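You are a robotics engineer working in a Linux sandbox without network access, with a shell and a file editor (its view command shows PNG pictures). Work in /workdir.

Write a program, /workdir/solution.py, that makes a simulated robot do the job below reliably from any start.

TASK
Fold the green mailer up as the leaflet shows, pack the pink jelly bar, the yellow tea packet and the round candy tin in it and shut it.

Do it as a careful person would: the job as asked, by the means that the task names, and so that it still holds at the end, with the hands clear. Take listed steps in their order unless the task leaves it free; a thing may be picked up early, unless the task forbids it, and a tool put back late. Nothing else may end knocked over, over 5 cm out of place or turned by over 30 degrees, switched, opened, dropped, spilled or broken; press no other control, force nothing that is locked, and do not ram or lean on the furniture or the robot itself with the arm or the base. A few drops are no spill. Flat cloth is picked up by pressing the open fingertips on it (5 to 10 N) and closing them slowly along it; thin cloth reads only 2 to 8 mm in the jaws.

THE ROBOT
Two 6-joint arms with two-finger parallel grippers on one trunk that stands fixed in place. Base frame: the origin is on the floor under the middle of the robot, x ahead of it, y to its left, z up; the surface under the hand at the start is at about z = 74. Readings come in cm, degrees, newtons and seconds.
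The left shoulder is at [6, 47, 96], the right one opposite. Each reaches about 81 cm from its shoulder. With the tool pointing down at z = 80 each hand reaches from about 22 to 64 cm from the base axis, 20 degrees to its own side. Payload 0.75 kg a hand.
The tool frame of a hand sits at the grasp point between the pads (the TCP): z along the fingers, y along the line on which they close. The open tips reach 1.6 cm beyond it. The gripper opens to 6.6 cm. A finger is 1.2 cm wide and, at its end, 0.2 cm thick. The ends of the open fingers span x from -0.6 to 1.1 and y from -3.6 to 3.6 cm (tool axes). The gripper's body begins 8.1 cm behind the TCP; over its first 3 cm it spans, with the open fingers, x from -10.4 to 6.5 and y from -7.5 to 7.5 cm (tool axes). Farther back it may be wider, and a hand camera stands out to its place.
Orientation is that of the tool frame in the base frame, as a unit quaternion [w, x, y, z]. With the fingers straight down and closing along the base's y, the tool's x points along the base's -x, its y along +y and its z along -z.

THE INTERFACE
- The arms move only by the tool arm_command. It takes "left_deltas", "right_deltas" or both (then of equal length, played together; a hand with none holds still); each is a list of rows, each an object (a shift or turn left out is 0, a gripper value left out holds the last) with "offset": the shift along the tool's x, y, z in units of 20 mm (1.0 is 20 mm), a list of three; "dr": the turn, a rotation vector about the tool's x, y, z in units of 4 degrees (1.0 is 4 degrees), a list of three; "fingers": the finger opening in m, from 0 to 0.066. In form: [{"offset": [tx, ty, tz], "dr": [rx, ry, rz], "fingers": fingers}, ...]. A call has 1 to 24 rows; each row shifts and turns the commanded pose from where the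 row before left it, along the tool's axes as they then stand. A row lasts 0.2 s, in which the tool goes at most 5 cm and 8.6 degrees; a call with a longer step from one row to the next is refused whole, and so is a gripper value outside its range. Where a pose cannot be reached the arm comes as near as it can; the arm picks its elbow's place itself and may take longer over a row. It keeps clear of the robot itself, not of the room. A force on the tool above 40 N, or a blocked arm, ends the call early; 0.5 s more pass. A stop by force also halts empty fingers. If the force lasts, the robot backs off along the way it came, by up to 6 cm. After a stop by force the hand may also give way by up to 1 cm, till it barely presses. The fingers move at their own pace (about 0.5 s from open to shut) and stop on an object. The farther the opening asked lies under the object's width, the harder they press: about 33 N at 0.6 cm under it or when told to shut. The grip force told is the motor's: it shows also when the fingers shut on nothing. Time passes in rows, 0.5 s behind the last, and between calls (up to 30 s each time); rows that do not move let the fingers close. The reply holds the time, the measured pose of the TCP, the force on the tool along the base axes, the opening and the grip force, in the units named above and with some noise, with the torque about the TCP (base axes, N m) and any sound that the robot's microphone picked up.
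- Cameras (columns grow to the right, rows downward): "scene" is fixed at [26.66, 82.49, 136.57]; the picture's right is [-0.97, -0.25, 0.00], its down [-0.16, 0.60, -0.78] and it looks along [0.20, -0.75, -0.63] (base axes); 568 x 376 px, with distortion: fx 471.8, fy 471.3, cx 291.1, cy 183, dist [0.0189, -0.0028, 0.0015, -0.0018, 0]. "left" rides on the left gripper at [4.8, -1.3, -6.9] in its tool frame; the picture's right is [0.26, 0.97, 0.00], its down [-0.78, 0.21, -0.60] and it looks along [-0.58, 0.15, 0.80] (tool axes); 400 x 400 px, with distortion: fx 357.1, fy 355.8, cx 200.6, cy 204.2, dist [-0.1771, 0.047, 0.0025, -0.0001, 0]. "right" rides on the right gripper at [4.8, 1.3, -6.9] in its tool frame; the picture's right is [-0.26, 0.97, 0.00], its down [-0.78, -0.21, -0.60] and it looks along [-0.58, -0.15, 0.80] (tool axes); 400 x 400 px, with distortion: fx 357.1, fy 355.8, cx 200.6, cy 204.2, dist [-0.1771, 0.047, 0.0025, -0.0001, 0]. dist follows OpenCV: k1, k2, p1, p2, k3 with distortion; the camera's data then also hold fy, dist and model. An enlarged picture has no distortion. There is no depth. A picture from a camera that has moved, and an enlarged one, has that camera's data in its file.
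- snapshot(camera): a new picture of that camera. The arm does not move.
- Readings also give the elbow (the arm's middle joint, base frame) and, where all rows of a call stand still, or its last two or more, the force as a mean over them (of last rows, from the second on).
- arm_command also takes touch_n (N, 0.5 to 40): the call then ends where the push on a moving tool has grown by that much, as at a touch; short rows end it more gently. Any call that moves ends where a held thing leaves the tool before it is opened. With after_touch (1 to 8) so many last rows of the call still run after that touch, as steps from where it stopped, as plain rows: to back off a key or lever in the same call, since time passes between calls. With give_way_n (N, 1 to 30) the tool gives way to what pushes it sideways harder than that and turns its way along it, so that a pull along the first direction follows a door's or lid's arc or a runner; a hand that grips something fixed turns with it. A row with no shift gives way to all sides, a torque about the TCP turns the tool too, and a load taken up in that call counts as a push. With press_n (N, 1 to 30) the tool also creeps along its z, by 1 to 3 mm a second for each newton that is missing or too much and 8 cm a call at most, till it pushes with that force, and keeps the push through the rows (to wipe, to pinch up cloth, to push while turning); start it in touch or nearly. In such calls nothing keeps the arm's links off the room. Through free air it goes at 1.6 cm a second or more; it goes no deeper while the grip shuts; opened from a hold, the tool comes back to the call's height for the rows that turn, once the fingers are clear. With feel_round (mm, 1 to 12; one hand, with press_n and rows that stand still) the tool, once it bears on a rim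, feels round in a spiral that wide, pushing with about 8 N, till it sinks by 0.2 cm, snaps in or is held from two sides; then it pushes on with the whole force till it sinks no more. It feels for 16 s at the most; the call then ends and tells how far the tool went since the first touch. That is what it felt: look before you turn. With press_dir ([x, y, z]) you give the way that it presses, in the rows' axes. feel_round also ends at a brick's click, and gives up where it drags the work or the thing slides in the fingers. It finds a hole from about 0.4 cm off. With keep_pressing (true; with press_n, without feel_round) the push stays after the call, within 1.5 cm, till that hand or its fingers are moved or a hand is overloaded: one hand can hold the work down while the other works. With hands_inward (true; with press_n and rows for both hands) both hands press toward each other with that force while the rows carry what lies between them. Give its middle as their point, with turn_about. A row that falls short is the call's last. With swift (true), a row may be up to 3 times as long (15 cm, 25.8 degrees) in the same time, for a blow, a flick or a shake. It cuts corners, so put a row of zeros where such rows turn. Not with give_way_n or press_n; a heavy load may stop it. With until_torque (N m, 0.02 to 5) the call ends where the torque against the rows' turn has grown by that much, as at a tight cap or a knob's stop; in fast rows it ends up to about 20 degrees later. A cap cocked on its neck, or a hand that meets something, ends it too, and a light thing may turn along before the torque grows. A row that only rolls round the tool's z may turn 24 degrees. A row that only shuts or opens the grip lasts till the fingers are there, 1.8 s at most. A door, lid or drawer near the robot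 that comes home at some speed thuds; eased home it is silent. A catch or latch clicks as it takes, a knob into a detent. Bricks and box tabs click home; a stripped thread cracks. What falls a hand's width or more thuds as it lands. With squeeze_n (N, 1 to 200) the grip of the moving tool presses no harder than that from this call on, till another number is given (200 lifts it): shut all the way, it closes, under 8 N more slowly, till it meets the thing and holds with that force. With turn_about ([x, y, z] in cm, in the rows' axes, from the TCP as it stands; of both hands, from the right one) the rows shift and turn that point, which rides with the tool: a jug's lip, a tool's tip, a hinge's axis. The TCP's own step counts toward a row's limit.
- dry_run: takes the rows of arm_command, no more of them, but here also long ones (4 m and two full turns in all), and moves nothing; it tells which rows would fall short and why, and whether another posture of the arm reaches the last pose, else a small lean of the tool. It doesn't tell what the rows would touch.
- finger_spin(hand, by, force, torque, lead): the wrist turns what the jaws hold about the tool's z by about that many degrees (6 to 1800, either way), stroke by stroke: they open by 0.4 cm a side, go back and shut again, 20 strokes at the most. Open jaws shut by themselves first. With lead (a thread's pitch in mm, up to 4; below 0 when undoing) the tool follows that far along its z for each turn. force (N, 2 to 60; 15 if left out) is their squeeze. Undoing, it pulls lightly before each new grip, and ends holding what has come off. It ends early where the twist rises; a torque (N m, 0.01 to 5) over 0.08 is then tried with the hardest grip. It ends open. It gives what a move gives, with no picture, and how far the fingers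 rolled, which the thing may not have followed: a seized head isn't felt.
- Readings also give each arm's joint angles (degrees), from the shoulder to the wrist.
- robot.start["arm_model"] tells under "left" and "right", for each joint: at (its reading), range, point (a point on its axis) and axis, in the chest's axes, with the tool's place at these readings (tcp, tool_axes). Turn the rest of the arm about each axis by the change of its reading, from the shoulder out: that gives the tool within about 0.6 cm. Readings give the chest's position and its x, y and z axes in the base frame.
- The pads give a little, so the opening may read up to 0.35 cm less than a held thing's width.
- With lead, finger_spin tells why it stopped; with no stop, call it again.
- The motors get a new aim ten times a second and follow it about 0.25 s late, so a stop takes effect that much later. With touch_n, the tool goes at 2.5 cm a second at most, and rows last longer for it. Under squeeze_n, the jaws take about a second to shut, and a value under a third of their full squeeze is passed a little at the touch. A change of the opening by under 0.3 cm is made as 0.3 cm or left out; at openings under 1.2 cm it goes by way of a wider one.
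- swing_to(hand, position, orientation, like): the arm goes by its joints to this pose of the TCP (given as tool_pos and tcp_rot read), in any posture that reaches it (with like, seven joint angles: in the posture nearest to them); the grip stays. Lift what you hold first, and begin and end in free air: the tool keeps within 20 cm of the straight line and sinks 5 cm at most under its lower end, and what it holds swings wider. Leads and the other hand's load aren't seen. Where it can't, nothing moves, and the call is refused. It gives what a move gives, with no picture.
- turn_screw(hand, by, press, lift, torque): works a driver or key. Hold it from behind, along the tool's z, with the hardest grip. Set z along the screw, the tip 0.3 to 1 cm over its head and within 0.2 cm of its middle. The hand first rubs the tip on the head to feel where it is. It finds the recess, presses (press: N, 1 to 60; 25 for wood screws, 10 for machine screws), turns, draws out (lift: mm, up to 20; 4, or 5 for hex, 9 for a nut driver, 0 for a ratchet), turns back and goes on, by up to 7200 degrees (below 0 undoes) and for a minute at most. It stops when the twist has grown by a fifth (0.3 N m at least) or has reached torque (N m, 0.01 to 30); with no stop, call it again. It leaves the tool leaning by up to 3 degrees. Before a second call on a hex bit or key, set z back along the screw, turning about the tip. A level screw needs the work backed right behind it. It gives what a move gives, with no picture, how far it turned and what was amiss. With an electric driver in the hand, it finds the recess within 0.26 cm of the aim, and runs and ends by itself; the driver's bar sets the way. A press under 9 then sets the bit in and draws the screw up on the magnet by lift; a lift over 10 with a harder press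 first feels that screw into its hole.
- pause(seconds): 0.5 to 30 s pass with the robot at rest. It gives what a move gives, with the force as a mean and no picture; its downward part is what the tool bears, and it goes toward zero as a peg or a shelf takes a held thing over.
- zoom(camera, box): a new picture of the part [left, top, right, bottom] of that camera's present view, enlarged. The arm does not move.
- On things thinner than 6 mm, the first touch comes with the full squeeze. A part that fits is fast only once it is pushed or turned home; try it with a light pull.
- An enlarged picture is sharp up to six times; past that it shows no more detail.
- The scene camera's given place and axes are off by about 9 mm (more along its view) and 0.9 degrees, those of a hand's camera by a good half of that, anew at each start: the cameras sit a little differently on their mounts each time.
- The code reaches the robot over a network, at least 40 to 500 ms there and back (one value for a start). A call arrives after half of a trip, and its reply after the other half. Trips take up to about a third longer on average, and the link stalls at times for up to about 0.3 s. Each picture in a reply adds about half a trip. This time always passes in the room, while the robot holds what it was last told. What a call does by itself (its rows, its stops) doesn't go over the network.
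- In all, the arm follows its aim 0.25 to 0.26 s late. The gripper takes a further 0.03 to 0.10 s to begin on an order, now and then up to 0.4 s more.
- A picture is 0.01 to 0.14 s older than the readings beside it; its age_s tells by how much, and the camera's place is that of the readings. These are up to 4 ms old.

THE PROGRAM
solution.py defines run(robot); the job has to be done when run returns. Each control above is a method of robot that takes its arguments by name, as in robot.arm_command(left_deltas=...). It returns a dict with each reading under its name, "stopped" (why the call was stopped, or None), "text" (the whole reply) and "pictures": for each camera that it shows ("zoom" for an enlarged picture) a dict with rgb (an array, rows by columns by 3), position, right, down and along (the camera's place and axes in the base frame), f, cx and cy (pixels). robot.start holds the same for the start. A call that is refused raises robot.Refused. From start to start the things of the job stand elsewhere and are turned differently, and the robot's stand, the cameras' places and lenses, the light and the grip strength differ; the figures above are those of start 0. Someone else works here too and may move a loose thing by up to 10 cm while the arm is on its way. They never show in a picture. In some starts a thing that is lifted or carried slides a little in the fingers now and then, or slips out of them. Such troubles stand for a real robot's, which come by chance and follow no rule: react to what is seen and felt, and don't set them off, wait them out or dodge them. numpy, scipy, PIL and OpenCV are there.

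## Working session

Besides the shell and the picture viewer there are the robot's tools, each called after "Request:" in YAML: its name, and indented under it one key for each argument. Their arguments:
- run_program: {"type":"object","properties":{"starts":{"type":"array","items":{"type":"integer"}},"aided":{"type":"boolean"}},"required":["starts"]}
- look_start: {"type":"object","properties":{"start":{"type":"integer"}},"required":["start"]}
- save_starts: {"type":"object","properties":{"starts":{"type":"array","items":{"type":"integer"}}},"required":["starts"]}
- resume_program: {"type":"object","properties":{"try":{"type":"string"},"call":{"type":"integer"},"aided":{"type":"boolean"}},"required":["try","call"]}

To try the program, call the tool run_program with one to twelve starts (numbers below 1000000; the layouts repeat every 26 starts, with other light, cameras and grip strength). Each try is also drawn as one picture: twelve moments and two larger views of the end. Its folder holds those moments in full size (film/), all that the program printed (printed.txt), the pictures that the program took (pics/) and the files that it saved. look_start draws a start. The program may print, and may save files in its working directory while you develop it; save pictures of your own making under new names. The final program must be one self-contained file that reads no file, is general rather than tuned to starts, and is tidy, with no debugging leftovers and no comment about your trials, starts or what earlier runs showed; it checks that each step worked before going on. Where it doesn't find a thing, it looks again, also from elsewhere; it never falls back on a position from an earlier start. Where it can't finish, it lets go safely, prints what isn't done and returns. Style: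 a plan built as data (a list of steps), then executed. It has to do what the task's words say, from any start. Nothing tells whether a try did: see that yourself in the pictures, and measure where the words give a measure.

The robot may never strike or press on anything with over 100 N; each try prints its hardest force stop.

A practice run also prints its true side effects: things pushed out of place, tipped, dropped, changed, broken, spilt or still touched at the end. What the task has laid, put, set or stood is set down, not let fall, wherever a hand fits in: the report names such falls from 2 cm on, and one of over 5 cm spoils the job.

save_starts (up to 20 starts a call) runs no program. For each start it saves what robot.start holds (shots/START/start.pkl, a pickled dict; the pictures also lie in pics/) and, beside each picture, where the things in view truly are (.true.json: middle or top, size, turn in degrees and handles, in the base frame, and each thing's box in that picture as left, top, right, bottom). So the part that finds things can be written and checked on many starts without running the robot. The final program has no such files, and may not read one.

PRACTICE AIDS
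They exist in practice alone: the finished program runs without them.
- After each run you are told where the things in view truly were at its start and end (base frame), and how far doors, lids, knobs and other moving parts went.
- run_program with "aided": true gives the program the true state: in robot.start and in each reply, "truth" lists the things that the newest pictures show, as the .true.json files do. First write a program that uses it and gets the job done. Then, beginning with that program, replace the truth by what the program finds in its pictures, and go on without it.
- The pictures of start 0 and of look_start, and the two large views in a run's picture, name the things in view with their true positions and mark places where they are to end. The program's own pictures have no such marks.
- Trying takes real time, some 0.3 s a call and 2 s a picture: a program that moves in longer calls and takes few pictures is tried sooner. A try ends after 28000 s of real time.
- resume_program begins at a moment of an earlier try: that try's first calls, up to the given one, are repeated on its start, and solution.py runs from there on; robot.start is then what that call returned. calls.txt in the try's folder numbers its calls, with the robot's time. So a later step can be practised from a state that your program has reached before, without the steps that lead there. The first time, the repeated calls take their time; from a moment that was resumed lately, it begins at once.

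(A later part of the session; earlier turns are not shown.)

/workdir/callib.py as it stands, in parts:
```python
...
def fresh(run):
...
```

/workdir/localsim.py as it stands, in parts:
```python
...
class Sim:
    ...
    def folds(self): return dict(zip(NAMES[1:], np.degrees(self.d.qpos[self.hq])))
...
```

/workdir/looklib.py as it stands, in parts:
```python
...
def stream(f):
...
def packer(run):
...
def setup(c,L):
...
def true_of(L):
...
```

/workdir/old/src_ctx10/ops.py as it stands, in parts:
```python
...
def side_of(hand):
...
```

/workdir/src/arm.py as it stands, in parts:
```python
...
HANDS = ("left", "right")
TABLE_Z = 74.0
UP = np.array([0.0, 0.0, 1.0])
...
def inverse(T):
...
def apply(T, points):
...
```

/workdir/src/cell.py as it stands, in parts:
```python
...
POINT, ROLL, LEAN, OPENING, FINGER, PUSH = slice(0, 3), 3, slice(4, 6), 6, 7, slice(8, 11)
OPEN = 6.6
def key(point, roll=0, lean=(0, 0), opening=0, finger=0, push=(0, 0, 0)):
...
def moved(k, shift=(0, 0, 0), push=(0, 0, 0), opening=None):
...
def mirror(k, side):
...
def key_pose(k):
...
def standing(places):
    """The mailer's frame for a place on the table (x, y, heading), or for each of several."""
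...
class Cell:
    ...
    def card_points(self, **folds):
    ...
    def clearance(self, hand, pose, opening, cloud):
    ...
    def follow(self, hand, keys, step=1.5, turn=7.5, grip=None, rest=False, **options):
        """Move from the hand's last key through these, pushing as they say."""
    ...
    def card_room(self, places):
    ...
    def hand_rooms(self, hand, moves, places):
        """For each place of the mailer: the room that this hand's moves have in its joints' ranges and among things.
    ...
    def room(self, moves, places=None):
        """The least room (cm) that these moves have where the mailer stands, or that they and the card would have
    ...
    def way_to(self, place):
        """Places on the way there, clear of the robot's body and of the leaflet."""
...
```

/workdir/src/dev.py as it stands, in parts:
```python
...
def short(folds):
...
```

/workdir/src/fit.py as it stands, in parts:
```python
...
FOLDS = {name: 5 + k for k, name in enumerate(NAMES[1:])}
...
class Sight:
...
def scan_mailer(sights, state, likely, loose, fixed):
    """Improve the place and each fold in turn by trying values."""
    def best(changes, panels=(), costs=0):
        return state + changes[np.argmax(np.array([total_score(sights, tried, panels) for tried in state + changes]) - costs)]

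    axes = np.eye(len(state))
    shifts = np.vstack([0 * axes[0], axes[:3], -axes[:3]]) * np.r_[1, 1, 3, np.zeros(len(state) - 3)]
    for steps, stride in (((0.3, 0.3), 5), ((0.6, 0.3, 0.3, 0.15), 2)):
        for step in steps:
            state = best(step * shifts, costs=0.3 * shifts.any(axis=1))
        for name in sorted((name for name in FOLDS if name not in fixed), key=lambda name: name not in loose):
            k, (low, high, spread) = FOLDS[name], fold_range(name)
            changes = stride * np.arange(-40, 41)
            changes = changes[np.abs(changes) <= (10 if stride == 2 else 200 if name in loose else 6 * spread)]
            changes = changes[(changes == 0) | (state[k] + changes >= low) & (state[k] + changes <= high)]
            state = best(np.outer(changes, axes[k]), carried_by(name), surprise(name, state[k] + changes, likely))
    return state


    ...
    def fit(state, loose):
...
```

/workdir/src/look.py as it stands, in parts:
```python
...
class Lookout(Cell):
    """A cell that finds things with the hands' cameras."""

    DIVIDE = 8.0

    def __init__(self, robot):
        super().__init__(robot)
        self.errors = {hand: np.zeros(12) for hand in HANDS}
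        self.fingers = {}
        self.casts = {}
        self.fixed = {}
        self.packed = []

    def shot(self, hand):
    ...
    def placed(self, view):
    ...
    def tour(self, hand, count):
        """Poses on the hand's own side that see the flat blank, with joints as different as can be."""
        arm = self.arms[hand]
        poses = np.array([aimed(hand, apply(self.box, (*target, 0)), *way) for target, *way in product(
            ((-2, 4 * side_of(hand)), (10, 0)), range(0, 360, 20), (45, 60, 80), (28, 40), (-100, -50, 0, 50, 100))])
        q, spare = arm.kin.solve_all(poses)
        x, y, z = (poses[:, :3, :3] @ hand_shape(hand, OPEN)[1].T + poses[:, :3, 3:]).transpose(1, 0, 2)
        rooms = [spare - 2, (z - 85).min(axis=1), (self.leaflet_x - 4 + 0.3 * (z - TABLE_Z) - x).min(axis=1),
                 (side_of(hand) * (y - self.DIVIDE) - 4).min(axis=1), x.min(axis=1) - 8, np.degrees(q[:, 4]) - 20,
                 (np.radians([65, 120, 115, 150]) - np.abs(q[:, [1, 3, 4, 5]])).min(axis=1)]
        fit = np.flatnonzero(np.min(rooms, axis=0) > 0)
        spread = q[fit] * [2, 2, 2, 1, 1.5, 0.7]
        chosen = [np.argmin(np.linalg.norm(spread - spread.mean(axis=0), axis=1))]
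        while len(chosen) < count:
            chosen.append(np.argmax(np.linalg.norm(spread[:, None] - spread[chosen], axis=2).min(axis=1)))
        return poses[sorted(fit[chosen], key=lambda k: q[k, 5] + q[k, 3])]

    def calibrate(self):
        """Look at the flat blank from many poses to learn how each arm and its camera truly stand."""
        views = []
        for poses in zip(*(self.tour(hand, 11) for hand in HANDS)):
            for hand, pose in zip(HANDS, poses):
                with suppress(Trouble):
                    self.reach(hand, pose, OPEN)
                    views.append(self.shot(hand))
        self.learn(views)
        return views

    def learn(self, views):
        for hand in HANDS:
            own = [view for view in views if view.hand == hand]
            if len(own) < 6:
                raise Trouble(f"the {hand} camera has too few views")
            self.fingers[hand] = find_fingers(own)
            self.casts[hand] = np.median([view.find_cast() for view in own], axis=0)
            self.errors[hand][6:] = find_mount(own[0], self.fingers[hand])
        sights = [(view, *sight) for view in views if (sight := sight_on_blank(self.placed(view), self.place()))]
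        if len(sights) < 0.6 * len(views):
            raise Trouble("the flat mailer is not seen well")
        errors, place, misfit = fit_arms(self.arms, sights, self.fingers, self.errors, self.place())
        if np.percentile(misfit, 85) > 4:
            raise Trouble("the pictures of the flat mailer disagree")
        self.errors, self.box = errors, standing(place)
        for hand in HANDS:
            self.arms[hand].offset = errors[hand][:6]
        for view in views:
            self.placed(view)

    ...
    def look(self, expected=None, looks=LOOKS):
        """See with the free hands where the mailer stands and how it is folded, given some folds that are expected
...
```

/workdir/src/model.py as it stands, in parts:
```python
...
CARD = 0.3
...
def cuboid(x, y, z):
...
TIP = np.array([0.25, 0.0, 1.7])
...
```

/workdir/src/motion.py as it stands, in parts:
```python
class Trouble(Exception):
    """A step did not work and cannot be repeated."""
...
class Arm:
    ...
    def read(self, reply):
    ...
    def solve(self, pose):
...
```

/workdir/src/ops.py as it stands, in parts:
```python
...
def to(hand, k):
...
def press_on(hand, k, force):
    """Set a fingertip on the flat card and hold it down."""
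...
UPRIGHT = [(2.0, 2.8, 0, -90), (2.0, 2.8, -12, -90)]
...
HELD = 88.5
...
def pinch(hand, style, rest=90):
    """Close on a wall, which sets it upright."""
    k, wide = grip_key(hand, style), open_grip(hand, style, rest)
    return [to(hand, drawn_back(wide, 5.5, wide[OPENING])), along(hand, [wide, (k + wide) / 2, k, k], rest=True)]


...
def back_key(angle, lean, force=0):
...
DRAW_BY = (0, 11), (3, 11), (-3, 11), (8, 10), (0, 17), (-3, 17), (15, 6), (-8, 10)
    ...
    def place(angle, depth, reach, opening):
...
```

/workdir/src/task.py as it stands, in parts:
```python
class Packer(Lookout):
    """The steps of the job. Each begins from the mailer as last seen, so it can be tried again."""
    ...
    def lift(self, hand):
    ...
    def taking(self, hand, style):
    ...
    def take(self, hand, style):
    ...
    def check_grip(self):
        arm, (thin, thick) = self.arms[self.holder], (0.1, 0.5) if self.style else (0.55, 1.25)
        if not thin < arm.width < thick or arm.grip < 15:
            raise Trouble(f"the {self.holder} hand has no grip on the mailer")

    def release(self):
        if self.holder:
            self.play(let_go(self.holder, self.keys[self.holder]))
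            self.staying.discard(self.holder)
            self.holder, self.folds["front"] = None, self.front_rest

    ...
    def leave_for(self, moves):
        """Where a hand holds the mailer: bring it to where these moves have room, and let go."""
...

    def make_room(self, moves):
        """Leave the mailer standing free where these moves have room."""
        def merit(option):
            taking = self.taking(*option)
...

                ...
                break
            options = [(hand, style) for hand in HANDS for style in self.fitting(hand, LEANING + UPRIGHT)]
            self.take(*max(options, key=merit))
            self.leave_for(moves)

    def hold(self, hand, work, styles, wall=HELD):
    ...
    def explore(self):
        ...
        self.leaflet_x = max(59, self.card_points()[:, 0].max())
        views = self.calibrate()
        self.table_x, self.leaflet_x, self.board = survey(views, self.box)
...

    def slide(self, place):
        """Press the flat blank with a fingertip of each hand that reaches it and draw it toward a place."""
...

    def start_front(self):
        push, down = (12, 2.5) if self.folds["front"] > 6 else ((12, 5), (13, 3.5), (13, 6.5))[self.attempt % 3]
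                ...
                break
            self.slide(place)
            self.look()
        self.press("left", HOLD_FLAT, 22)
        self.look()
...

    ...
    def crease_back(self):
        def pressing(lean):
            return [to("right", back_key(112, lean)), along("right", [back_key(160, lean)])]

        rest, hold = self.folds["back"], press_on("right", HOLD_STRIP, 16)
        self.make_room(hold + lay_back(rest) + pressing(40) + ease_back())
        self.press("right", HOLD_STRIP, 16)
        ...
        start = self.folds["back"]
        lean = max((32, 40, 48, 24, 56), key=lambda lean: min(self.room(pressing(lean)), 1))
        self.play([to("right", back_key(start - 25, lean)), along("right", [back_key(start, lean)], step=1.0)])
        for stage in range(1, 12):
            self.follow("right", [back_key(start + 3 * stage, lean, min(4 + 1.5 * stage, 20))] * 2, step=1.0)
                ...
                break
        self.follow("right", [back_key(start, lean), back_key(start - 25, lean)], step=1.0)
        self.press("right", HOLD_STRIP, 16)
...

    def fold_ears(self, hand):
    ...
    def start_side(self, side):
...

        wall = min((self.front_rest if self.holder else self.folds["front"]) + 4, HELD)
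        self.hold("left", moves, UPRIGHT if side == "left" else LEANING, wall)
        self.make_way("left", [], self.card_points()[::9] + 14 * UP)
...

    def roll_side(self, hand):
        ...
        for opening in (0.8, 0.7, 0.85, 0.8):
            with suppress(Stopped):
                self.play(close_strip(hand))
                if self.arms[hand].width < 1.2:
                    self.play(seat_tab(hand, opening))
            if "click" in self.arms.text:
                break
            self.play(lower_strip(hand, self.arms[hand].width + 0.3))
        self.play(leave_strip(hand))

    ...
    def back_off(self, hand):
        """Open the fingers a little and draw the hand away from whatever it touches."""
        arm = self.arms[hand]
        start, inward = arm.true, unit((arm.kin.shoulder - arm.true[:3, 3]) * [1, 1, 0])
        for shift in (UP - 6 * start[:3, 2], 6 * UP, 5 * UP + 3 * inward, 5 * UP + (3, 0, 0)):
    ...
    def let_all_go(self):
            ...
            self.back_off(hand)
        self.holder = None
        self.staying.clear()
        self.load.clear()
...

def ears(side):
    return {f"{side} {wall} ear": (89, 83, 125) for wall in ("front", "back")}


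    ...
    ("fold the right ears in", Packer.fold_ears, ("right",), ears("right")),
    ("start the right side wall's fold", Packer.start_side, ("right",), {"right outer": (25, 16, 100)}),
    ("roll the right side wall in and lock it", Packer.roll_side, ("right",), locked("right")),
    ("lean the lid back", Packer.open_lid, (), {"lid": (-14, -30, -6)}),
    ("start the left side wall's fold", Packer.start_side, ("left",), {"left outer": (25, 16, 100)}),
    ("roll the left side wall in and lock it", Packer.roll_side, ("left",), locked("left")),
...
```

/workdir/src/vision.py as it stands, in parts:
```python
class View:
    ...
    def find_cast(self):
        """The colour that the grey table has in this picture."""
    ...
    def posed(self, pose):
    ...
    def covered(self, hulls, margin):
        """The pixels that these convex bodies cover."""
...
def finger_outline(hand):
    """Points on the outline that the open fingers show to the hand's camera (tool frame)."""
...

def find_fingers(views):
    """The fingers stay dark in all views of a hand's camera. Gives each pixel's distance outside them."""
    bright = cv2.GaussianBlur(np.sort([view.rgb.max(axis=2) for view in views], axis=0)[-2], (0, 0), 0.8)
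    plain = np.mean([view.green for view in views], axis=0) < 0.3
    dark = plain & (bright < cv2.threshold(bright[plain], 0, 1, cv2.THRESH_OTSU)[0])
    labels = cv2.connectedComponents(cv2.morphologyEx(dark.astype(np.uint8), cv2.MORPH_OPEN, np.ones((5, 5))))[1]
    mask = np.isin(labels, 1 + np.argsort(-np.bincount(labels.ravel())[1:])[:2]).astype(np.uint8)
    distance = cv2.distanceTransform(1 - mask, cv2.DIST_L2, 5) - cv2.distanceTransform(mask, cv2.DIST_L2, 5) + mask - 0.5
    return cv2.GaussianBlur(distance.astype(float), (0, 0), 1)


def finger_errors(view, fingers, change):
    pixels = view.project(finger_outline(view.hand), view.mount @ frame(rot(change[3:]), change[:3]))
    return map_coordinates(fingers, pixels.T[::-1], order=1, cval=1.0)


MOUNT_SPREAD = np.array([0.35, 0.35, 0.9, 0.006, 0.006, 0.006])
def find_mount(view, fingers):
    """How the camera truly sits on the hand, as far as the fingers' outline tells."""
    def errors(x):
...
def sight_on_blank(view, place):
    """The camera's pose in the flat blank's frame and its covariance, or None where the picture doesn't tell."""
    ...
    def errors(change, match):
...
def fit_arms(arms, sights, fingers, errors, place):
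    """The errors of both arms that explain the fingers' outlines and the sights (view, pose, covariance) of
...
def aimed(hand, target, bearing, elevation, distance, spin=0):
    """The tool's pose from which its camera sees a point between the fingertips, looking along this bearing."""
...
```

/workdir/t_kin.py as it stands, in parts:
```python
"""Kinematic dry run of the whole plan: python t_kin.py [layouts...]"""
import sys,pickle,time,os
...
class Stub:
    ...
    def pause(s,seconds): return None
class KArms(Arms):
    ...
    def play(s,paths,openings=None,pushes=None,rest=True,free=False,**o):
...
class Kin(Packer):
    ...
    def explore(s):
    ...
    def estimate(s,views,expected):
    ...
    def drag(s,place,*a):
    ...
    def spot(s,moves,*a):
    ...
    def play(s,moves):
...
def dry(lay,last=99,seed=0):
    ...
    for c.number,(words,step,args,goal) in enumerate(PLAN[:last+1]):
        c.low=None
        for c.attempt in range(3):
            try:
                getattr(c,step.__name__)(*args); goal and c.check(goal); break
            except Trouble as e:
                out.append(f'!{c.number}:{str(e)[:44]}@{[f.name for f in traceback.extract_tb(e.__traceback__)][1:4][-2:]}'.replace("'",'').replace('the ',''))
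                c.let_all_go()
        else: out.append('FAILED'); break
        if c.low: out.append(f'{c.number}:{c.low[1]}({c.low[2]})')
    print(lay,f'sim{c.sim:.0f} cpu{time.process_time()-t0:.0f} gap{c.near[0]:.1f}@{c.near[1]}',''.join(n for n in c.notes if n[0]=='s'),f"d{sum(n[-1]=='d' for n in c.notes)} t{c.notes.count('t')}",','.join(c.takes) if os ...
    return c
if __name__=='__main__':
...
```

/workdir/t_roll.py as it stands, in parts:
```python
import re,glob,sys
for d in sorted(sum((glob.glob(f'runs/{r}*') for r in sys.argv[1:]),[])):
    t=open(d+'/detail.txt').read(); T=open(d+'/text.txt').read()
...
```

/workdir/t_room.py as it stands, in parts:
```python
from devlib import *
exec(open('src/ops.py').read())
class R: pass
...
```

```bash
cd /workdir && grep -n -B1 -A28 "def hand_hulls" src/model.py
```

```text
122-
123:def hand_hulls(hand, opening):
124-    """The gripper as convex parts (corner points in the tool's frame)."""
125-    half = opening / 2
126-    sections = [(TIP[2], (-0.35, 0.85), (0.0, 0.2)), (-3.6, (-2.3, 2.0), (0.4, 2.45)), (-5.3, (-2.9, 2.6), (0.55, 2.55)),
127-                (-7.0, (-1.9, 1.9), (0.6, 2.55))]
128-    finger = np.vstack([cuboid(x, (half + y[0], half + y[1]), [z]) for z, x, y in sections])
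129-    side = -1.4 if hand == "left" else 1.4
130-    return [finger, finger * [1, -1, 1], cuboid((-2, 2), (-7.5, 7.5), (-6.9, -9.5)),
131-            cuboid((-3.6, 3.3), (-3, 3), (-8.3, -20)), cuboid((2, 6.5), (side - 1.2, side + 1.2), (-6.5, -8.8)),
132-            np.vstack([cuboid([x], (-2.2, 2.2), [z]) for x, z in ((-10.2, -8.1), (-11.7, -10.6), (-7.5, -13), (-3.6, -12.5), (-6.3, -10))])]
133-
134-
135-def hull_planes(points):
136-    return np.unique(ConvexHull(points).equations.round(4), axis=0)
137-
138-
139-def wire(points, spacing=1.0):
140-    """Points along the edges of a convex body."""
141-    edges = {tuple(sorted(pair)) for face in ConvexHull(points).simplices for pair in combinations(face, 2)}
142-    return np.vstack([np.linspace(points[a], points[b], int(np.linalg.norm(points[a] - points[b]) / spacing) + 2)
143-                      for a, b in edges])
144-
145-
146-@lru_cache(None)
147-def hand_shape(hand, opening):
148-    """The gripper's parts as planes, its corners, and points on its edges."""
149-    hulls = hand_hulls(hand, opening)
150-    return [hull_planes(hull) for hull in hulls], np.vstack(hulls), np.vstack([wire(hull, 1.5) for hull in hulls])
151-
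```

View /workdir/v/a.png

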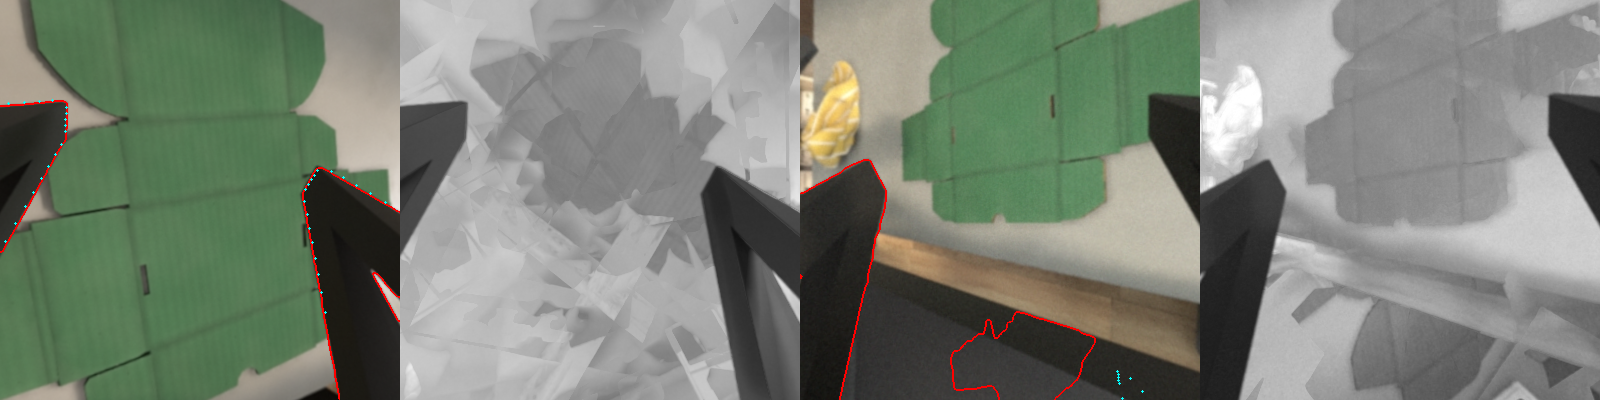

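```bash
cd /workdir && cat > t_c10.py <<'E'
from t_kin import *
import re
src=open('src/look.py').read()
for lay in (12,2,13,17,22,0,25,24,6,3):
    c=Kin(lay,np.random.default_rng(0)); c.explore(); out=[]
    for D_ in (8,12,16,20):
        c.DIVIDE=D_
        for h in HANDS:
            try:
                P=c.tour(h,11); q=np.degrees([c.arms[h].kin.solve(p) for p in P]); out.append(f"{h[0]}{D_}:{len(np.unique(q.round(),axis=0))}/"+','.join(str(int(v)) for v in q.std(axis=0)))
            except Exception as e: out.append(f'{h[0]}{D_}:none')
    print(lay,c.place().round(),' '.join(out))
E
OMP_NUM_THREADS=1 python t_c10.py
```

```text
12 [32. 24. -4.] l8:11/36,32,38,34,28,103 r8:5/15,9,16,65,17,53 l12:11/36,29,36,38,28,115 r12:11/12,11,21,45,18,62 l16:11/35,30,38,33,28,106 r16:11/12,10,23,51,19,73 l20:11/31,30,39,29,28,114 r20:11/12,11,24,47,22,77
2 [36. 23.  5.] l8:11/40,27,36,41,25,110 r8:10/11,11,18,45,18,67 l12:11/40,27,35,39,26,109 r12:11/11,12,21,46,20,70 l16:11/36,27,37,38,27,106 r16:11/13,12,23,50,21,73 l20:11/28,32,37,36,26,108 r20:11/13,12,23,49,21,83
13 [ 34.  24. -39.] l8:11/36,28,37,38,20,112 r8:11/12,11,20,44,19,83 l12:11/34,29,37,38,23,113 r12:11/14,11,21,47,18,90 l16:11/35,31,35,35,22,104 r16:11/14,11,25,45,21,91 l20:11/30,29,34,31,23,103 r20:11/16,13,24,48,22,93
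17 [32. 21. 27.] l8:11/30,33,38,41,27,105 r8:11/11,14,24,45,20,82 l12:11/35,28,35,39,26,114 r12:11/14,14,26,47,21,84 l16:11/32,30,34,28,25,107 r16:11/15,14,25,51,21,89 l20:11/28,27,35,27,25,104 r20:11/17,15,26,52,23,81
22 [ 29.   9. -32.] l8:11/26,30,38,46,26,96 r8:11/16,18,33,44,26,97 l12:11/24,30,33,41,24,92 r12:11/18,18,33,45,25,92 l16:11/16,32,34,24,23,95 r16:11/18,18,33,46,24,100 l20:11/16,23,22,22,20,101 r20:11/19,20,32,46,21,104
0 [45. 21. 12.] l8:11/31,31,39,45,27,96 r8:9/16,9,17,56,15,75 l12:11/31,30,38,44,24,97 r12:11/13,10,18,45,13,82 l16:11/22,30,40,44,26,104 r16:11/12,10,18,43,15,85 l20:11/22,31,40,46,25,86 r20:11/15,10,18,45,16,87
25 [42. 20. -5.] l8:11/31,31,38,48,27,105 r8:11/12,11,21,43,16,80 l12:11/28,34,39,48,24,105 r12:11/15,11,23,46,18,78 l16:11/28,32,39,42,24,99 r16:11/15,11,22,46,18,80 l20:11/20,31,39,45,27,93 r20:11/18,11,20,45,20,92
24 [43. 17. 10.] l8:11/27,26,36,41,26,99 r8:11/13,11,22,44,18,85 l12:11/23,29,38,44,26,91 r12:11/13,13,22,45,17,83 l16:11/20,27,37,41,26,88 r16:11/16,13,22,45,17,95 l20:11/19,29,40,44,26,84 r20:11/17,15,24,46,17,99
6 [32.  3. -8.] l8:11/18,24,35,47,29,77 r8:11/17,23,35,43,26,103 l12:11/17,22,26,29,21,90 r12:11/20,23,36,44,25,105 l16:11/12,23,26,24,19,73 r16:11/20,21,37,44,25,103 l20:4/0,7,10,8,12,50 r20:11/23,22,35,46,25,100
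3 [37. 22. 11.] l8:11/35,29,39,41,26,111 r8:9/9,11,16,27,16,68 l12:11/34,30,38,38,25,109 r12:11/12,11,19,31,18,73 l16:11/30,33,39,38,22,109 r16:11/13,10,20,41,21,75 l20:11/26,35,39,36,24,108 r20:11/14,11,20,41,18,86
```

```bash
cd /workdir && python - <<'E'
s=open('src/vision.py').read()
a=s.index('def find_fingers(views):'); b=s.index('def finger_errors(')
s=s[:a]+'''def find_fingers(views):
    """The fingers stay dark in all views of a hand's camera. Gives each pixel's distance outside them."""
    bright = cv2.GaussianBlur(np.sort([view.rgb.max(axis=2) for view in views], axis=0)[-2], (0, 0), 0.8)
    plain = np.mean([view.green for view in views], axis=0) < 0.3
    dark = plain & (bright < cv2.threshold(bright[plain], 0, 1, cv2.THRESH_OTSU)[0])
    labels = cv2.connectedComponents(cv2.morphologyEx(dark.astype(np.uint8), cv2.MORPH_OPEN, np.ones((5, 5))))[1]
    from_hand = views[0].posed(views[0].mount)
    overlaps = [np.bincount(labels[from_hand.covered([finger], 25)], minlength=2)[1:]
                for finger in np.split(finger_outline(from_hand.hand), 2)]
    mask = np.isin(labels, [1 + np.argmax(overlap) for overlap in overlaps]).astype(np.uint8)
    distance = cv2.distanceTransform(1 - mask, cv2.DIST_L2, 5) - cv2.distanceTransform(mask, cv2.DIST_L2, 5) + mask - 0.5
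    return cv2.GaussianBlur(distance.astype(float), (0, 0), 1)


'''+s[b:]
open('src/vision.py','w').write(s)
s=open('src/look.py').read()
s=s.replace('''    DIVIDE = 8.0

''','')
s=s.replace('''        arm = self.arms[hand]
        poses = np.array([aimed(''','''        arm, divide = self.arms[hand], 0.6 * self.box[1, 3] + 3
        poses = np.array([aimed(''').replace('(y - self.DIVIDE)','(y - divide)')
s=s.replace('''    def calibrate(self):''','''    def calibrate(self, count):''').replace('self.tour(hand, 11) for hand','self.tour(hand, count) for hand')
s=s.replace('''            self.errors[hand][6:] = find_mount(own[0], self.fingers[hand])
''','''            mount = find_mount(own[0], self.fingers[hand])
            misses = np.abs(finger_errors(own[0], self.fingers[hand], mount))
            if np.abs(mount / MOUNT_SPREAD).max() > 4.5 or np.percentile(misses, 70) > 1.5:
                self.fingers.clear()
                raise Trouble(f"the {hand} camera does not see its fingers well")
            self.errors[hand][6:] = mount
''')
open('src/look.py','w').write(s)
s=open('src/task.py').read()
s=s.replace('views = self.calibrate()','views = self.calibrate(11 + 2 * self.attempt)')
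open('src/task.py','w').write(s)
E
cat > t_c11.py <<'E'
from callib import *
import sys
for d in sorted(sum((glob.glob(f'runs/{r}*') for r in sys.argv[1:]),[])):
    run=d[5:]
    try: c,V,start=fresh(run)
    except Exception as e: print(run,'skip',repr(e)[:40]); continue
    out=[]
    for hand in HANDS:
        own=[v for v in V if v.hand==hand]
        F=find_fingers(own); m=find_mount(own[0],F); out+=[f"{np.abs(m/MOUNT_SPREAD).max():.1f}/{np.percentile(np.abs(finger_errors(own[0],F,m)),70):.2f}/{(F<0).mean():.2f}"]
        c.fingers[hand]=F; c.casts[hand]=np.median([v.find_cast() for v in own],axis=0); c.errors[hand][6:]=m
    S=[(v,*s) for v in V if (s:=sight_on_blank(c.placed(v),c.place()))]
    e,p,m=fit_arms(c.arms,S,c.fingers,c.errors,c.place())
    print(run[:3],run[9:],*out,len(S),np.sort(m)[[len(m)//2,-3,-2,-1]].round(1),np.degrees(e['right'][:6]).round(1),flush=True)
E
export OMP_NUM_THREADS=1; (python t_c11.py 068 066 065 > kin_a.txt 2>&1 &); python t_c11.py 067 064 063 > kin_b.txt 2>&1; sleep 15; cat kin_a.txt kin_b.txt
```

```text
065_start3 skip IndexError('list index out of range')
066_start3 skip KeyError('scene')
068 54 1.5/0.39/0.14 2.8/1.00/0.12 22 [1.4 2.  2.1 2.1] [ 0.4  0.2 -0.4  0.8  0.   3.6]
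068 57 0.7/0.50/0.14 1.5/0.24/0.16 21 [0.9 1.2 1.4 1.5] [ 0.   0.2 -0.2 -0.2 -0.8  2.6]
068 62 2.1/0.85/0.14 0.6/0.43/0.14 20 [1.  2.  2.1 2.1] [ 0.4  0.2 -0.4 -0.4 -0.2  0. ]
068 64 0.7/0.40/0.14 1.3/0.39/0.15 22 [1.1 1.9 2.3 2.9] [ 0.   0.6 -0.3  0.3  1.   0.4]
068 65 0.8/0.28/0.15 1.3/0.33/0.16 22 [0.8 1.1 1.2 1.2] [ 1.2  0.6 -0.9 -2.2 -1.3  0.8]
068 69 2.7/0.41/0.14 2.4/0.96/0.14 22 [1.1 1.7 1.8 2.2] [-0.1  0.2  0.1 -0.4  0.1 -1.4]
068 74 1.9/0.43/0.15 1.4/0.68/0.13 21 [1.3 1.7 1.7 1.8] [ 0.8  0.7 -0.4 -3.5  0.4  2.7]
068 75 1.0/0.42/0.15 3.1/0.41/0.15 21 [1.2 1.6 1.6 2. ] [ 0.8  0.3 -0.3 -1.9 -1.7 -1.7]
068 76 1.5/0.71/0.13 1.2/0.36/0.15 22 [1.  1.6 1.9 2.1] [ 0.9  0.7 -0.7 -2.3 -1.2 -3.4]
068 77 1.2/0.63/0.12 1.3/0.28/0.16 22 [1.2 1.6 1.8 2. ] [-0.5  0.1  0.   0.3  0.2 -1.9]
063_start3 skip FileNotFoundError(2, 'No such file or di
064_start3 skip IndexError('list index out of range')
067 10 1.3/0.39/0.14 1.7/0.41/0.17 20 [1.  1.4 1.5 1.7] [ 0.6  0.3 -0.5 -0.4 -0.1 -0. ]
067 28 1.2/0.62/0.14 1.6/0.42/0.15 22 [1.1 2.  2.1 2.4] [ 0.3  0.5 -0.9  0.7 -0.1  3.2]
067 31 1.3/0.53/0.15 0.9/0.45/0.13 21 [0.9 1.4 2.1 2.2] [ 0.1  0.4 -0.3 -0.3 -0.8  2.3]
067 38 0.3/0.21/0.16 1.8/0.28/0.16 22 [1.2 1.9 1.9 2.3] [-0.  -0.3  0.4  0.2  0.9  0.9]
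067 39 2.0/0.37/0.16 0.9/0.48/0.14 22 [0.8 1.4 1.5 1.7] [ 1.2  0.6 -0.9 -2.2 -1.3  0.9]
067 43 1.1/0.43/0.15 0.8/0.33/0.15 22 [1.  1.4 1.6 2.3] [-0.3  0.2  0.1 -0.5  0.2 -1.8]
067 48 1.7/0.27/0.15 1.4/0.31/0.15 20 [1.2 1.5 1.6 1.8] [ 0.8  0.7 -0.4 -3.5  0.4  2.8]
067 49 1.0/0.51/0.13 1.3/0.27/0.15 22 [1.2 1.8 1.8 1.9] [ 0.8  0.3 -0.2 -1.9 -1.8 -1.4]
067 50 1.5/0.35/0.18 1.8/0.49/0.15 22 [0.9 1.6 1.8 2.3] [ 1.   0.4 -0.5 -2.2 -1.3 -3. ]
067 51 3.3/0.52/0.17 1.8/0.51/0.15 22 [1.1 1.5 1.7 1.9] [-0.6  0.1 -0.   0.3  0.3 -2.4]
```

```bash
cd /workdir && sed -i 's/MOUNT_SPREAD).max() > 4.5/MOUNT_SPREAD).max() > 6/' src/look.py; for r in "69 140 142" "57 88 90" ; do set -- $r; for n in $(seq $2 $3); do awk "/^--- $n /,/^--- $(($n+1)) /" runs/068_start$1/text.txt | grep -E '^(---|left_force|right_force|left_tool_pos|left_joint|touch|sound|.*touch)' | head -6 | tr '\n' ' ' | cut -c1-330; echo; done; done; cat t_hh.py | head -20; python t_hh.py 068_start69 141 142; python t_hh.py 068_start57 89 90;  grep -c "STOP" runs/06[0-8]*/detail.txt | grep -v ':0' | tr '\n' ' '
```

```text
--- 140 arm_command {'right_deltas': 14} None  left_tool_pos: [37.69, 24.85, 75.49] left_force: [-0.5, -2.4, 18.0] left_joint angles: [18.5, 33.3, 0.0, 115.4, 51.7, 44.3, -17.0] right_force: [4.1, 5.2, -0.5] --- 141 arm_command {'right_deltas': 9} None  

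--- 141 arm_command {'right_deltas': 9} None  left_tool_pos: [37.73, 24.87, 75.5] left_force: [-0.9, -2.5, 18.6] left_joint angles: [18.5, 33.2, 0.0, 115.4, 51.6, 44.2, -17.0] right_force: [-14.7, -19.9, 3.4] --- 142 arm_command {'right_deltas': 5} stopped in row 5 (left hand): the force on the tool passed its limit at 40 N (the

--- 142 arm_command {'right_deltas': 5} stopped in row 5 (left hand): the force on the tool passed its limit at 40 N (the readings are from after the stop); the commanded pose is now the measured one  left_tool_pos: [37.95, 24.85, 75.56] left_force: [2.1, -1.1, 3.7] left_joint angles: [18.4, 33.1, 0.0, 115.5, 52.2, 43.8, -17.0] 

--- 88 arm_command {'right_deltas': 14} None  left_tool_pos: [35.76, 23.84, 75.68] left_force: [-1.1, -0.9, 18.4] left_joint angles: [21.0, 29.9, 0.0, 123.4, 64.8, 37.4, -21.2] right_force: [-2.2, -5.6, 1.8] --- 89 arm_command {'right_deltas': 9} None  

--- 89 arm_command {'right_deltas': 9} None  left_tool_pos: [35.96, 23.91, 75.71] left_force: [-1.5, -1.4, 17.6] left_joint angles: [20.9, 29.9, 0.0, 123.4, 65.1, 37.0, -21.3] right_force: [-16.4, -21.7, 3.8] --- 90 arm_command {'right_deltas': 5} stopped in row 5 (left hand): the force on the tool passed its limit at 40 N (the 

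--- 90 arm_command {'right_deltas': 5} stopped in row 5 (left hand): the force on the tool passed its limit at 40 N (the readings are from after the stop); the commanded pose is now the measured one  left_tool_pos: [36.16, 23.82, 75.88] left_force: [2.3, -1.6, 0.9] left_joint angles: [20.9, 29.6, 0.0, 123.4, 65.5, 36.7, -21.2] r

import re,sys,pickle,numpy as np
np.set_printoptions(precision=1,suppress=True)
g={}; exec(open('/workdir/solution.py').read(),g); globals().update(g)
def calls(run):
    out={}
    for blk in open(f'runs/{run}/text.txt').read().split('--- ')[1:]:
        n=int(blk.split()[0]); d={}
        for l in blk.split('\n')[1:]:
            if ': ' in l:
                k,v=l.split(': ',1)
                try: d[k]=eval(v)
                except: pass
        d['head']=blk.split('\n')[0]; out[n]=d
    return out
def load(run,step):
    st,arms,n=pickle.load(open(f'runs/{run}/state{step}.pkl','rb'))
    start=pickle.load(open(f'runs/{run}/start.pkl','rb'))
    A={h:Arm(h,start) for h in HANDS}
    for h in HANDS: A[h].offset=arms[h]['offset']
    return A,st
141 [(5.5, 'l', 2, 1), (6.9, 'r', 1, 1), (6.9, 'r', 1, 2)] [-0.9, -2.5, 18.6] [-14.7, -19.9, 3.4] [-0.41, 0.37, -0.14] [18.5, 33.2, 0.0, 115.4, 51.6, 44.2, -17.0]
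142 [(4.5, 'r', 5, 2), (5.2, 'l', 2, 5), (5.5, 'l', 2, 1)] [2.1, -1.1, 3.7] [11.3, 20.0, -1.4] [-0.19, 0.1, 0.05] [18.4, 33.1, 0.0, 115.5, 52.2, 43.8, -17.0]
89 [(5.7, 'l', 2, 1), (7.0, 'r', 5, 2), (7.1, 'r', 1, 1)] [-1.5, -1.4, 17.6] [-16.4, -21.7, 3.8] [-0.28, 0.19, -0.21] [20.9, 29.9, 0.0, 123.4, 65.1, 37.0, -21.3]
90 [(4.5, 'r', 5, 2), (5.4, 'l', 2, 5), (5.6, 'l', 2, 1)] [2.3, -1.6, 0.9] [11.5, 16.5, -0.4] [-0.18, 0.18, -0.01] [20.9, 29.6, 0.0, 123.4, 65.5, 36.7, -21.2]
runs/060_start6/detail.txt:4 runs/061_start0/detail.txt:4 runs/061_start1/detail.txt:2 runs/061_start14/detail.txt:3 runs/061_start17/detail.txt:2 runs/061_start21/detail.txt:2 runs/061_start3/detail.txt:1 runs/061_start4/detail.txt:2 runs/062_start0/detail.txt:6 runs/062_start10/detail.txt:1 runs/062_start21/detail.txt:2 runs/062_start6/detail.txt:6 runs/062_start9/detail.txt:1 runs/066_start3/detail.txt:1 runs/067_start10/detail.txt:1 runs/067_start31/detail.txt:7 runs/067_start38/detail.txt:2 runs/067_start39/detail.txt:7 runs/067_start49/detail.txt:2 runs/067_start50/detail.txt:1 runs/067_start51/detail.txt:2 runs/068_start57/detail.txt:1 runs/068_start69/detail.txt:2 
```

```bash
cd /workdir && cat t_v10.py | head -30; sed -n 1,60p src/model.py
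```

```text
exec(open('looklib.py').read())
run,k=sys.argv[1],int(sys.argv[2])
c=packer(run); L=list(stream(f'runs/{run}/looks.pkl'))[k]; views=setup(c,L); s=list(map(c.sight,views)); B,f=true_of(L)
after=np.r_[c.place(),0,0,list(c.folds.values())]; before=after.copy()
for p,v in zip(L['parts'],sys.argv[3:]): before[FOLDS[p]]=float(v)
likely=np.linspace(after,before,3)
for st in likely:
    a=scan_mailer(s,st,likely,L['parts'],{}); b=refine_mailer(s,a,{})
    for x in (a,b): print(x[:5].round(1),short(dict(zip(FOLDS,x[5:]))),round(total_score(s,x),1),round(total_score(s,x,range(17)),1))
print(short(f))


# The mailer's frame: origin on the table under the middle of its floor, x toward the lid, y to the left.
CARD = 0.3


def mirrored(half):
    return half + [(x, -y) for x, y in reversed(half)]


def mailer_panels():
    """name -> (parent, a point of the crease, the direction away from it, outline) in the flat blank."""
    notch = [(-10.87 + np.cos(a), np.sin(a)) for a in np.linspace(np.pi / 2, 0.2, 5)]
    corner = [(23.6 + 2.2 * np.cos(a), 4.5 + 2.2 * np.sin(a)) for a in np.linspace(0, np.pi / 2, 6)]
    ear = [(5.4, 8.0), (10.6, 8.0), (10.45, 10.2), (9.0, 12.55), (5.8, 12.55), (5.4, 12.1)]
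    wing = [(11.15, 7.2), (20.0, 7.2), (18.3, 11.85), (15.2, 11.85), (13.6, 10.85), (12.3, 9.7), (11.5, 8.5)]
    panels = {
        "floor": (None, (0, 0), (0, 0), mirrored([(5.15, 8.33), (-5.15, 8.33)])),
        "front": ("floor", (-5.15, 0), (-1, 0), mirrored([(-5.15, 8.0), (-10.87, 8.0)] + notch)),
        "back": ("floor", (5.15, 0), (1, 0), mirrored([(10.95, 8.0), (5.15, 8.0)])),
        "lid": ("back", (10.95, 0), (1, 0), mirrored([(20.8, 7.2), (10.95, 7.2)])),
        "flap": ("lid", (20.8, 0), (1, 0), mirrored(corner + [(20.8, 6.7)])),
    }
    for side, s in (("left", 1), ("right", -1)):
        for name, parent, crease, outline in (
                ("front ear", "front", 8.0, [(-x, y) for x, y in ear]),
                ("back ear", "back", 8.0, ear),
                ("wing", "lid", 7.2, wing),
                ("outer", "floor", 8.33, [(-5.2, 8.33), (5.2, 8.33), (5.2, 14.13), (-5.2, 14.13)]),
                ("top", side + " outer", 14.13, [(-4.8, 14.13), (4.8, 14.13), (4.8, 14.79), (-4.8, 14.79)]),
                ("inner", side + " top", 14.79, [(-4.8, 14.79), (4.8, 14.79), (4.5, 20.44), (-4.5, 20.44)])):
            panels[f"{side} {name}"] = (parent, (0, s * crease), (0, s), [(x, s * y) for x, y in outline])
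    return panels


PANELS = mailer_panels()
NAMES = list(PANELS)
SLOTS = [[(x, s * y) for x, y in ((-1.1, 7.44), (1.1, 7.44), (1.1, 7.92), (-1.1, 7.92))] for s in (1, -1)]
GRID, GRID_ORIGIN = 40, np.array([-12.0, -22.0])


def panel_chart():
    """The flat blank as a raster of panel numbers (-1: no card)."""
    chart = np.full((44 * GRID, 40 * GRID), -1, np.int16)
    shapes = [(PANELS[name][3], k) for k, name in enumerate(NAMES)] + [(slot, -1) for slot in SLOTS]
    for outline, number in shapes:
        cv2.fillPoly(chart, [np.round((np.array(outline) - GRID_ORIGIN) * GRID).astype(np.int32)], number)
    return chart


CHART = panel_chart()


def panel_at(xy):
    x, y = (np.clip((xy[..., k] - GRID_ORIGIN[k]) * GRID + 0.5, 0, CHART.shape[1 - k] - 1).astype(int) for k in (0, 1))
    return CHART[y, x]


def edge_samples(spacing=0.35):
    """Points on the panels' outlines: panel number, place, outward direction, and whether the card is cut there."""
```

```bash
cd /workdir && python - <<'E'
s=open('src/task.py').read()
a=s.index('    def slide(self, place):'); b=s.index('    def start_front(self):')
s=s[:a]+s[b:]
new='''    def pressing(self, hand, points, place):
        """The best way to press flat card at one of these points and draw it to a place: its room, hand and moves."""
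        card, way, options = self.card_points(), self.way_to(place), []
        flat, raised = KDTree(card[card[:, 2] < TABLE_Z + 0.6]), card[card[:, 2] > TABLE_Z + 1]
        for n, ((x, y), lean) in enumerate(product(points, (12, 27, 40))):
            k = mirror(key((x, y, 0), 0, (5, lean)), side_of(hand))
            pose, moves = self.box @ key_pose(moved(k, UP)), press_on(hand, k, 9)
            barred = flat.query(apply(self.box, k[POINT]))[0] > 1.2 or self.clearance(hand, pose, 0, raised) < 0.4
            options.append((min(self.hand_rooms(hand, moves, way).min(), 1.5) - n / 40 - 99 * barred, hand, moves))
        return max(options)

    def slide(self, place):
        """Draw the mailer toward a place with a fingertip of each hand, or else of one."""
        pressings = [self.pressing(hand, DRAW_BY, place) for hand in HANDS]
        if min(pressings)[0] < -0.4:
            place = np.r_[place[:2], self.place()[2]]
            pressings = [max(self.pressing(hand, ((3, 0), (-1.5, 0)), place) for hand in HANDS)]
        for _, _, moves in pressings:
            self.play(moves)
        self.drag(place, [hand for _, hand, _ in pressings], 0)
        for _, hand, _ in pressings:
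            self.lift(hand)
        self.look()

'''
s=s.replace('    def make_room(self, moves):',new+'    def make_room(self, moves):')
s=s.replace('''            self.slide(place)
            self.look()
''','''            self.slide(place)
''')
s=s.replace('''            self.take(*max(options, key=merit))
            self.leave_for(moves)
''','''            best = max(options, key=merit)
            if self.room(self.taking(*best)) < -0.3:
                self.slide(self.spot(self.taking("left", *UPRIGHT[:1]))[0])
            else:
                self.take(*best)
                self.leave_for(moves)
''')
s=s.replace('''(0.1, 0.5) if self.style else (0.55, 1.25)
''','''(0.1, 0.5) if self.style else (0.55, 1.25)
        if arm.grip < 15:
            self.arms.take(self.robot.pause(seconds=1))
''')
s=s.replace('''        def pressing(lean):
            return [to("right", back_key(112, lean))''','''        def creasing(lean):
            return [to("right", back_key(112, lean))''').replace('+ pressing(40) +','+ creasing(40) +').replace('self.room(pressing(lean))','self.room(creasing(lean))')
a=s.index('        for stage in range(1, 12):'); b=s.index('        self.follow("right", [back_key(start, lean), back_key(start - 25')
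s=s[:a]+'''        with suppress(Stopped):
            for stage in range(1, 12):
                self.follow("right", [back_key(start + 3 * stage, lean, min(4 + 1.5 * stage, 20))] * 2, step=1.0)
                tip = apply(inverse(self.box) @ self.arms["right"].true, cuboid((-0.35, 0.85), (-0.2, 0.2), TIP[2:]))
                pressed = np.degrees(np.arctan2(tip[:, 2] - CARD, tip[:, 0] - 5.15)).max()
                if pressed > 157 + 2 * self.attempt or np.linalg.norm(self.arms["right"].force) > 30:
                    break
'''+s[b:]
s=s.replace('''        self.holder = None
        self.staying.clear()''','''        if self.holder:
            self.holder, self.folds["front"] = None, self.front_rest
        self.staying.clear()''')
s=s.replace('''        wall = min((self.front_rest if self.holder else self.folds["front"]) + 4, HELD)
''','''        if min(self.folds[ear] for ear in ears(side)) < 60:
            self.fold_ears(side)
        wall = min((self.front_rest if self.holder else self.folds["front"]) + 4, HELD)
''')
s=s.replace('''def ears(side):
    return {f"{side} {wall} ear": (89, 83, 125) for wall in ("front", "back")}
''','''def ears(side, least=83):
    return {f"{side} {wall} ear": (89, least, 125) for wall in ("front", "back")}


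def started(side):
    return {f"{side} outer": (25, 16, 100)} | ears(side, 60)
''').replace('{"right outer": (25, 16, 100)}','started("right")').replace('{"left outer": (25, 16, 100)}','started("left")')
open('src/task.py','w').write(s)
s=open('src/ops.py').read()
s=s.replace('[wide, (k + wide) / 2, k, k], rest=True','[wide, (k + wide) / 2, k, k, k], rest=True')
open('src/ops.py','w').write(s)
s=open('src/fit.py').read()
s=s.replace('''        for name in sorted((name for name in FOLDS if name not in fixed), key=lambda name: name not in loose):
''','''        for name in first + rest + first * (stride == 5):
''').replace('''    axes = np.eye(len(state))
    shifts = np.vstack''','''    first, rest = ([name for name in FOLDS if name not in fixed and (name in loose) == case] for case in (True, False))
    axes = np.eye(len(state))
    shifts = np.vstack''')
open('src/fit.py','w').write(s)
s=open('t_kin.py').read()
s=s.replace("        c.low=None\n        for c.attempt in range(3):","""        c.low=None
        if os.environ.get('SHOVE') and c.number>1 and c.rng.random()<0.3:
            c.release()
            for _ in range(99):
                p=c.place()+c.rng.uniform(-1,1,3)*[8,8,20]
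                if c.card_room(p[None]).min()>0: break
            else: p=c.place()
            c.box=standing(p); out.append(f'~{c.number}')
            for h in HANDS:
                a=c.arms[h]; a.q=a.solve(c.HOME[h]); a.pose=a.kin.pose(a.q); a.opening=OPEN; c.idle.add(h)
        for c.attempt in range(3):""")
open('t_kin.py','w').write(s)
E
cat > t_v12.py <<'E'
"""python t_v12.py RUNS: redo all looks with truth; print fold errors"""
import sys; from looklib import *
for d in sorted(sum((glob.glob(f'runs/{r}*') for r in sys.argv[1:]),[])):
    run=d[5:]; c=packer(run); bad=[]; n=0; t0=time.process_time()
    for L in stream(f'{d}/looks.pkl'):
        if not L['expected'] or not any(x['name']=='green mailer' for x in L['truth']): continue
        views=setup(c,L); c.fixed=L['fixed']; c.packed=['x']*(L['number']>12)
        m=Packer.estimate(c,views,L['expected']); tb,tf=true_of(L); n+=1
        e={k:v for k,v in tf.items() if abs(v-c.folds[k])>(6 if k in L['expected'] else 15)}
        if e or m>6: bad.append(f"{L['number']}/{L['n']} m{m:.0f} "+short({k:c.folds[k] or 3 for k in e})+' true '+short({k:v or 3 for k,v in e.items()}))
    print(run,n,f'{(time.process_time()-t0)/max(n,1):.1f}s',' | '.join(bad),flush=True)
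E
export OMP_NUM_THREADS=1; python t_v11.py 068_start57 257 068_start57 231; (python t_v12.py 068_start5 068_start62 068_start65 > kin_a.txt 2>&1 &); python t_v12.py 068_start69 068_start7 > kin_b.txt 2>&1; sleep 5; cat kin_a.txt kin_b.txt | cut -c1-420
```

```text
068_start57 257 0.0 f=70 b=85 fl=-5 lbe=95 lw=10 rbe=-34 ri=-3
 score 872.2 misfit [0.0, 0.0]
 score 872.2 misfit [0.0, 0.0]
068_start57 231 0.0 f=70 b=85 fl=-4 lbe=-38 lw=10 rbe=-34
 score 850.0 misfit [0.0, 0.0]
 score 850.0 misfit [0.0, 0.0]
068_start54 26 1.8s 4/236 m0  true lbe=-23 | 5/266 m0 lfe=44 true  | 11/398 m0 li=49 true li=99
068_start57 49 2.0s 2/99 m0 f=26 true f=68 | 4/164 m1  true lbe=-26 | 6/265 m1 lfe=88 true  | 6/276 m0 lfe=88 true  | 6/300 m0 lfe=87 rfe=97 true rfe=90 | 7/311 m0 lfe=90 true  | 8/337 m0 lfe=88 ri=47 rt=41 true ri=98 rt=81 | 9/348 m0 lfe=86 true  | 10/363 m0 lfe=79 true  | 10/366 m0 lfe=79 true  | 10/372 m0 lfe=73 true  | 10/377 m0 lfe=75 true  | 10/387 m0 lfe=75 true  | 10/390 m0 lfe=75 true  | 10/396 m0 lfe=75 tru
068_start62 28 1.7s 4/180 m0  true lbe=-23 | 8/310 m0 ri=48 true ri=98 | 11/357 m0 lt=39 true lt=81
068_start65 18 1.6s 4/153 m0  true lbe=-22 | 11/296 m0 li=48 true li=98
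068_start69 28 3.0s 4/234 m0  true lbe=-25 | 4/256 m2 b=150 true lbe=-33 b=93
068_start74 18 1.6s 4/150 m0  true lbe=-20 | 6/211 m0 rfe=99 true rfe=92 | 8/249 m0 ri=47 ro=62 true ri=99 ro=90 | 11/296 m0 li=46 true li=99
068_start75 22 1.8s 4/153 m0  true lbe=-24 | 8/266 m0 ri=48 true ri=97 | 11/311 m0 li=48 true li=99
068_start76 22 1.4s 4/180 m0  true lbe=-23 | 11/327 m0 li=48 true li=98
068_start77 32 1.6s 4/224 m0  true lbe=-20 | 8/334 m0  true ri=98 | 11/383 m1 li=50 true li=99
```

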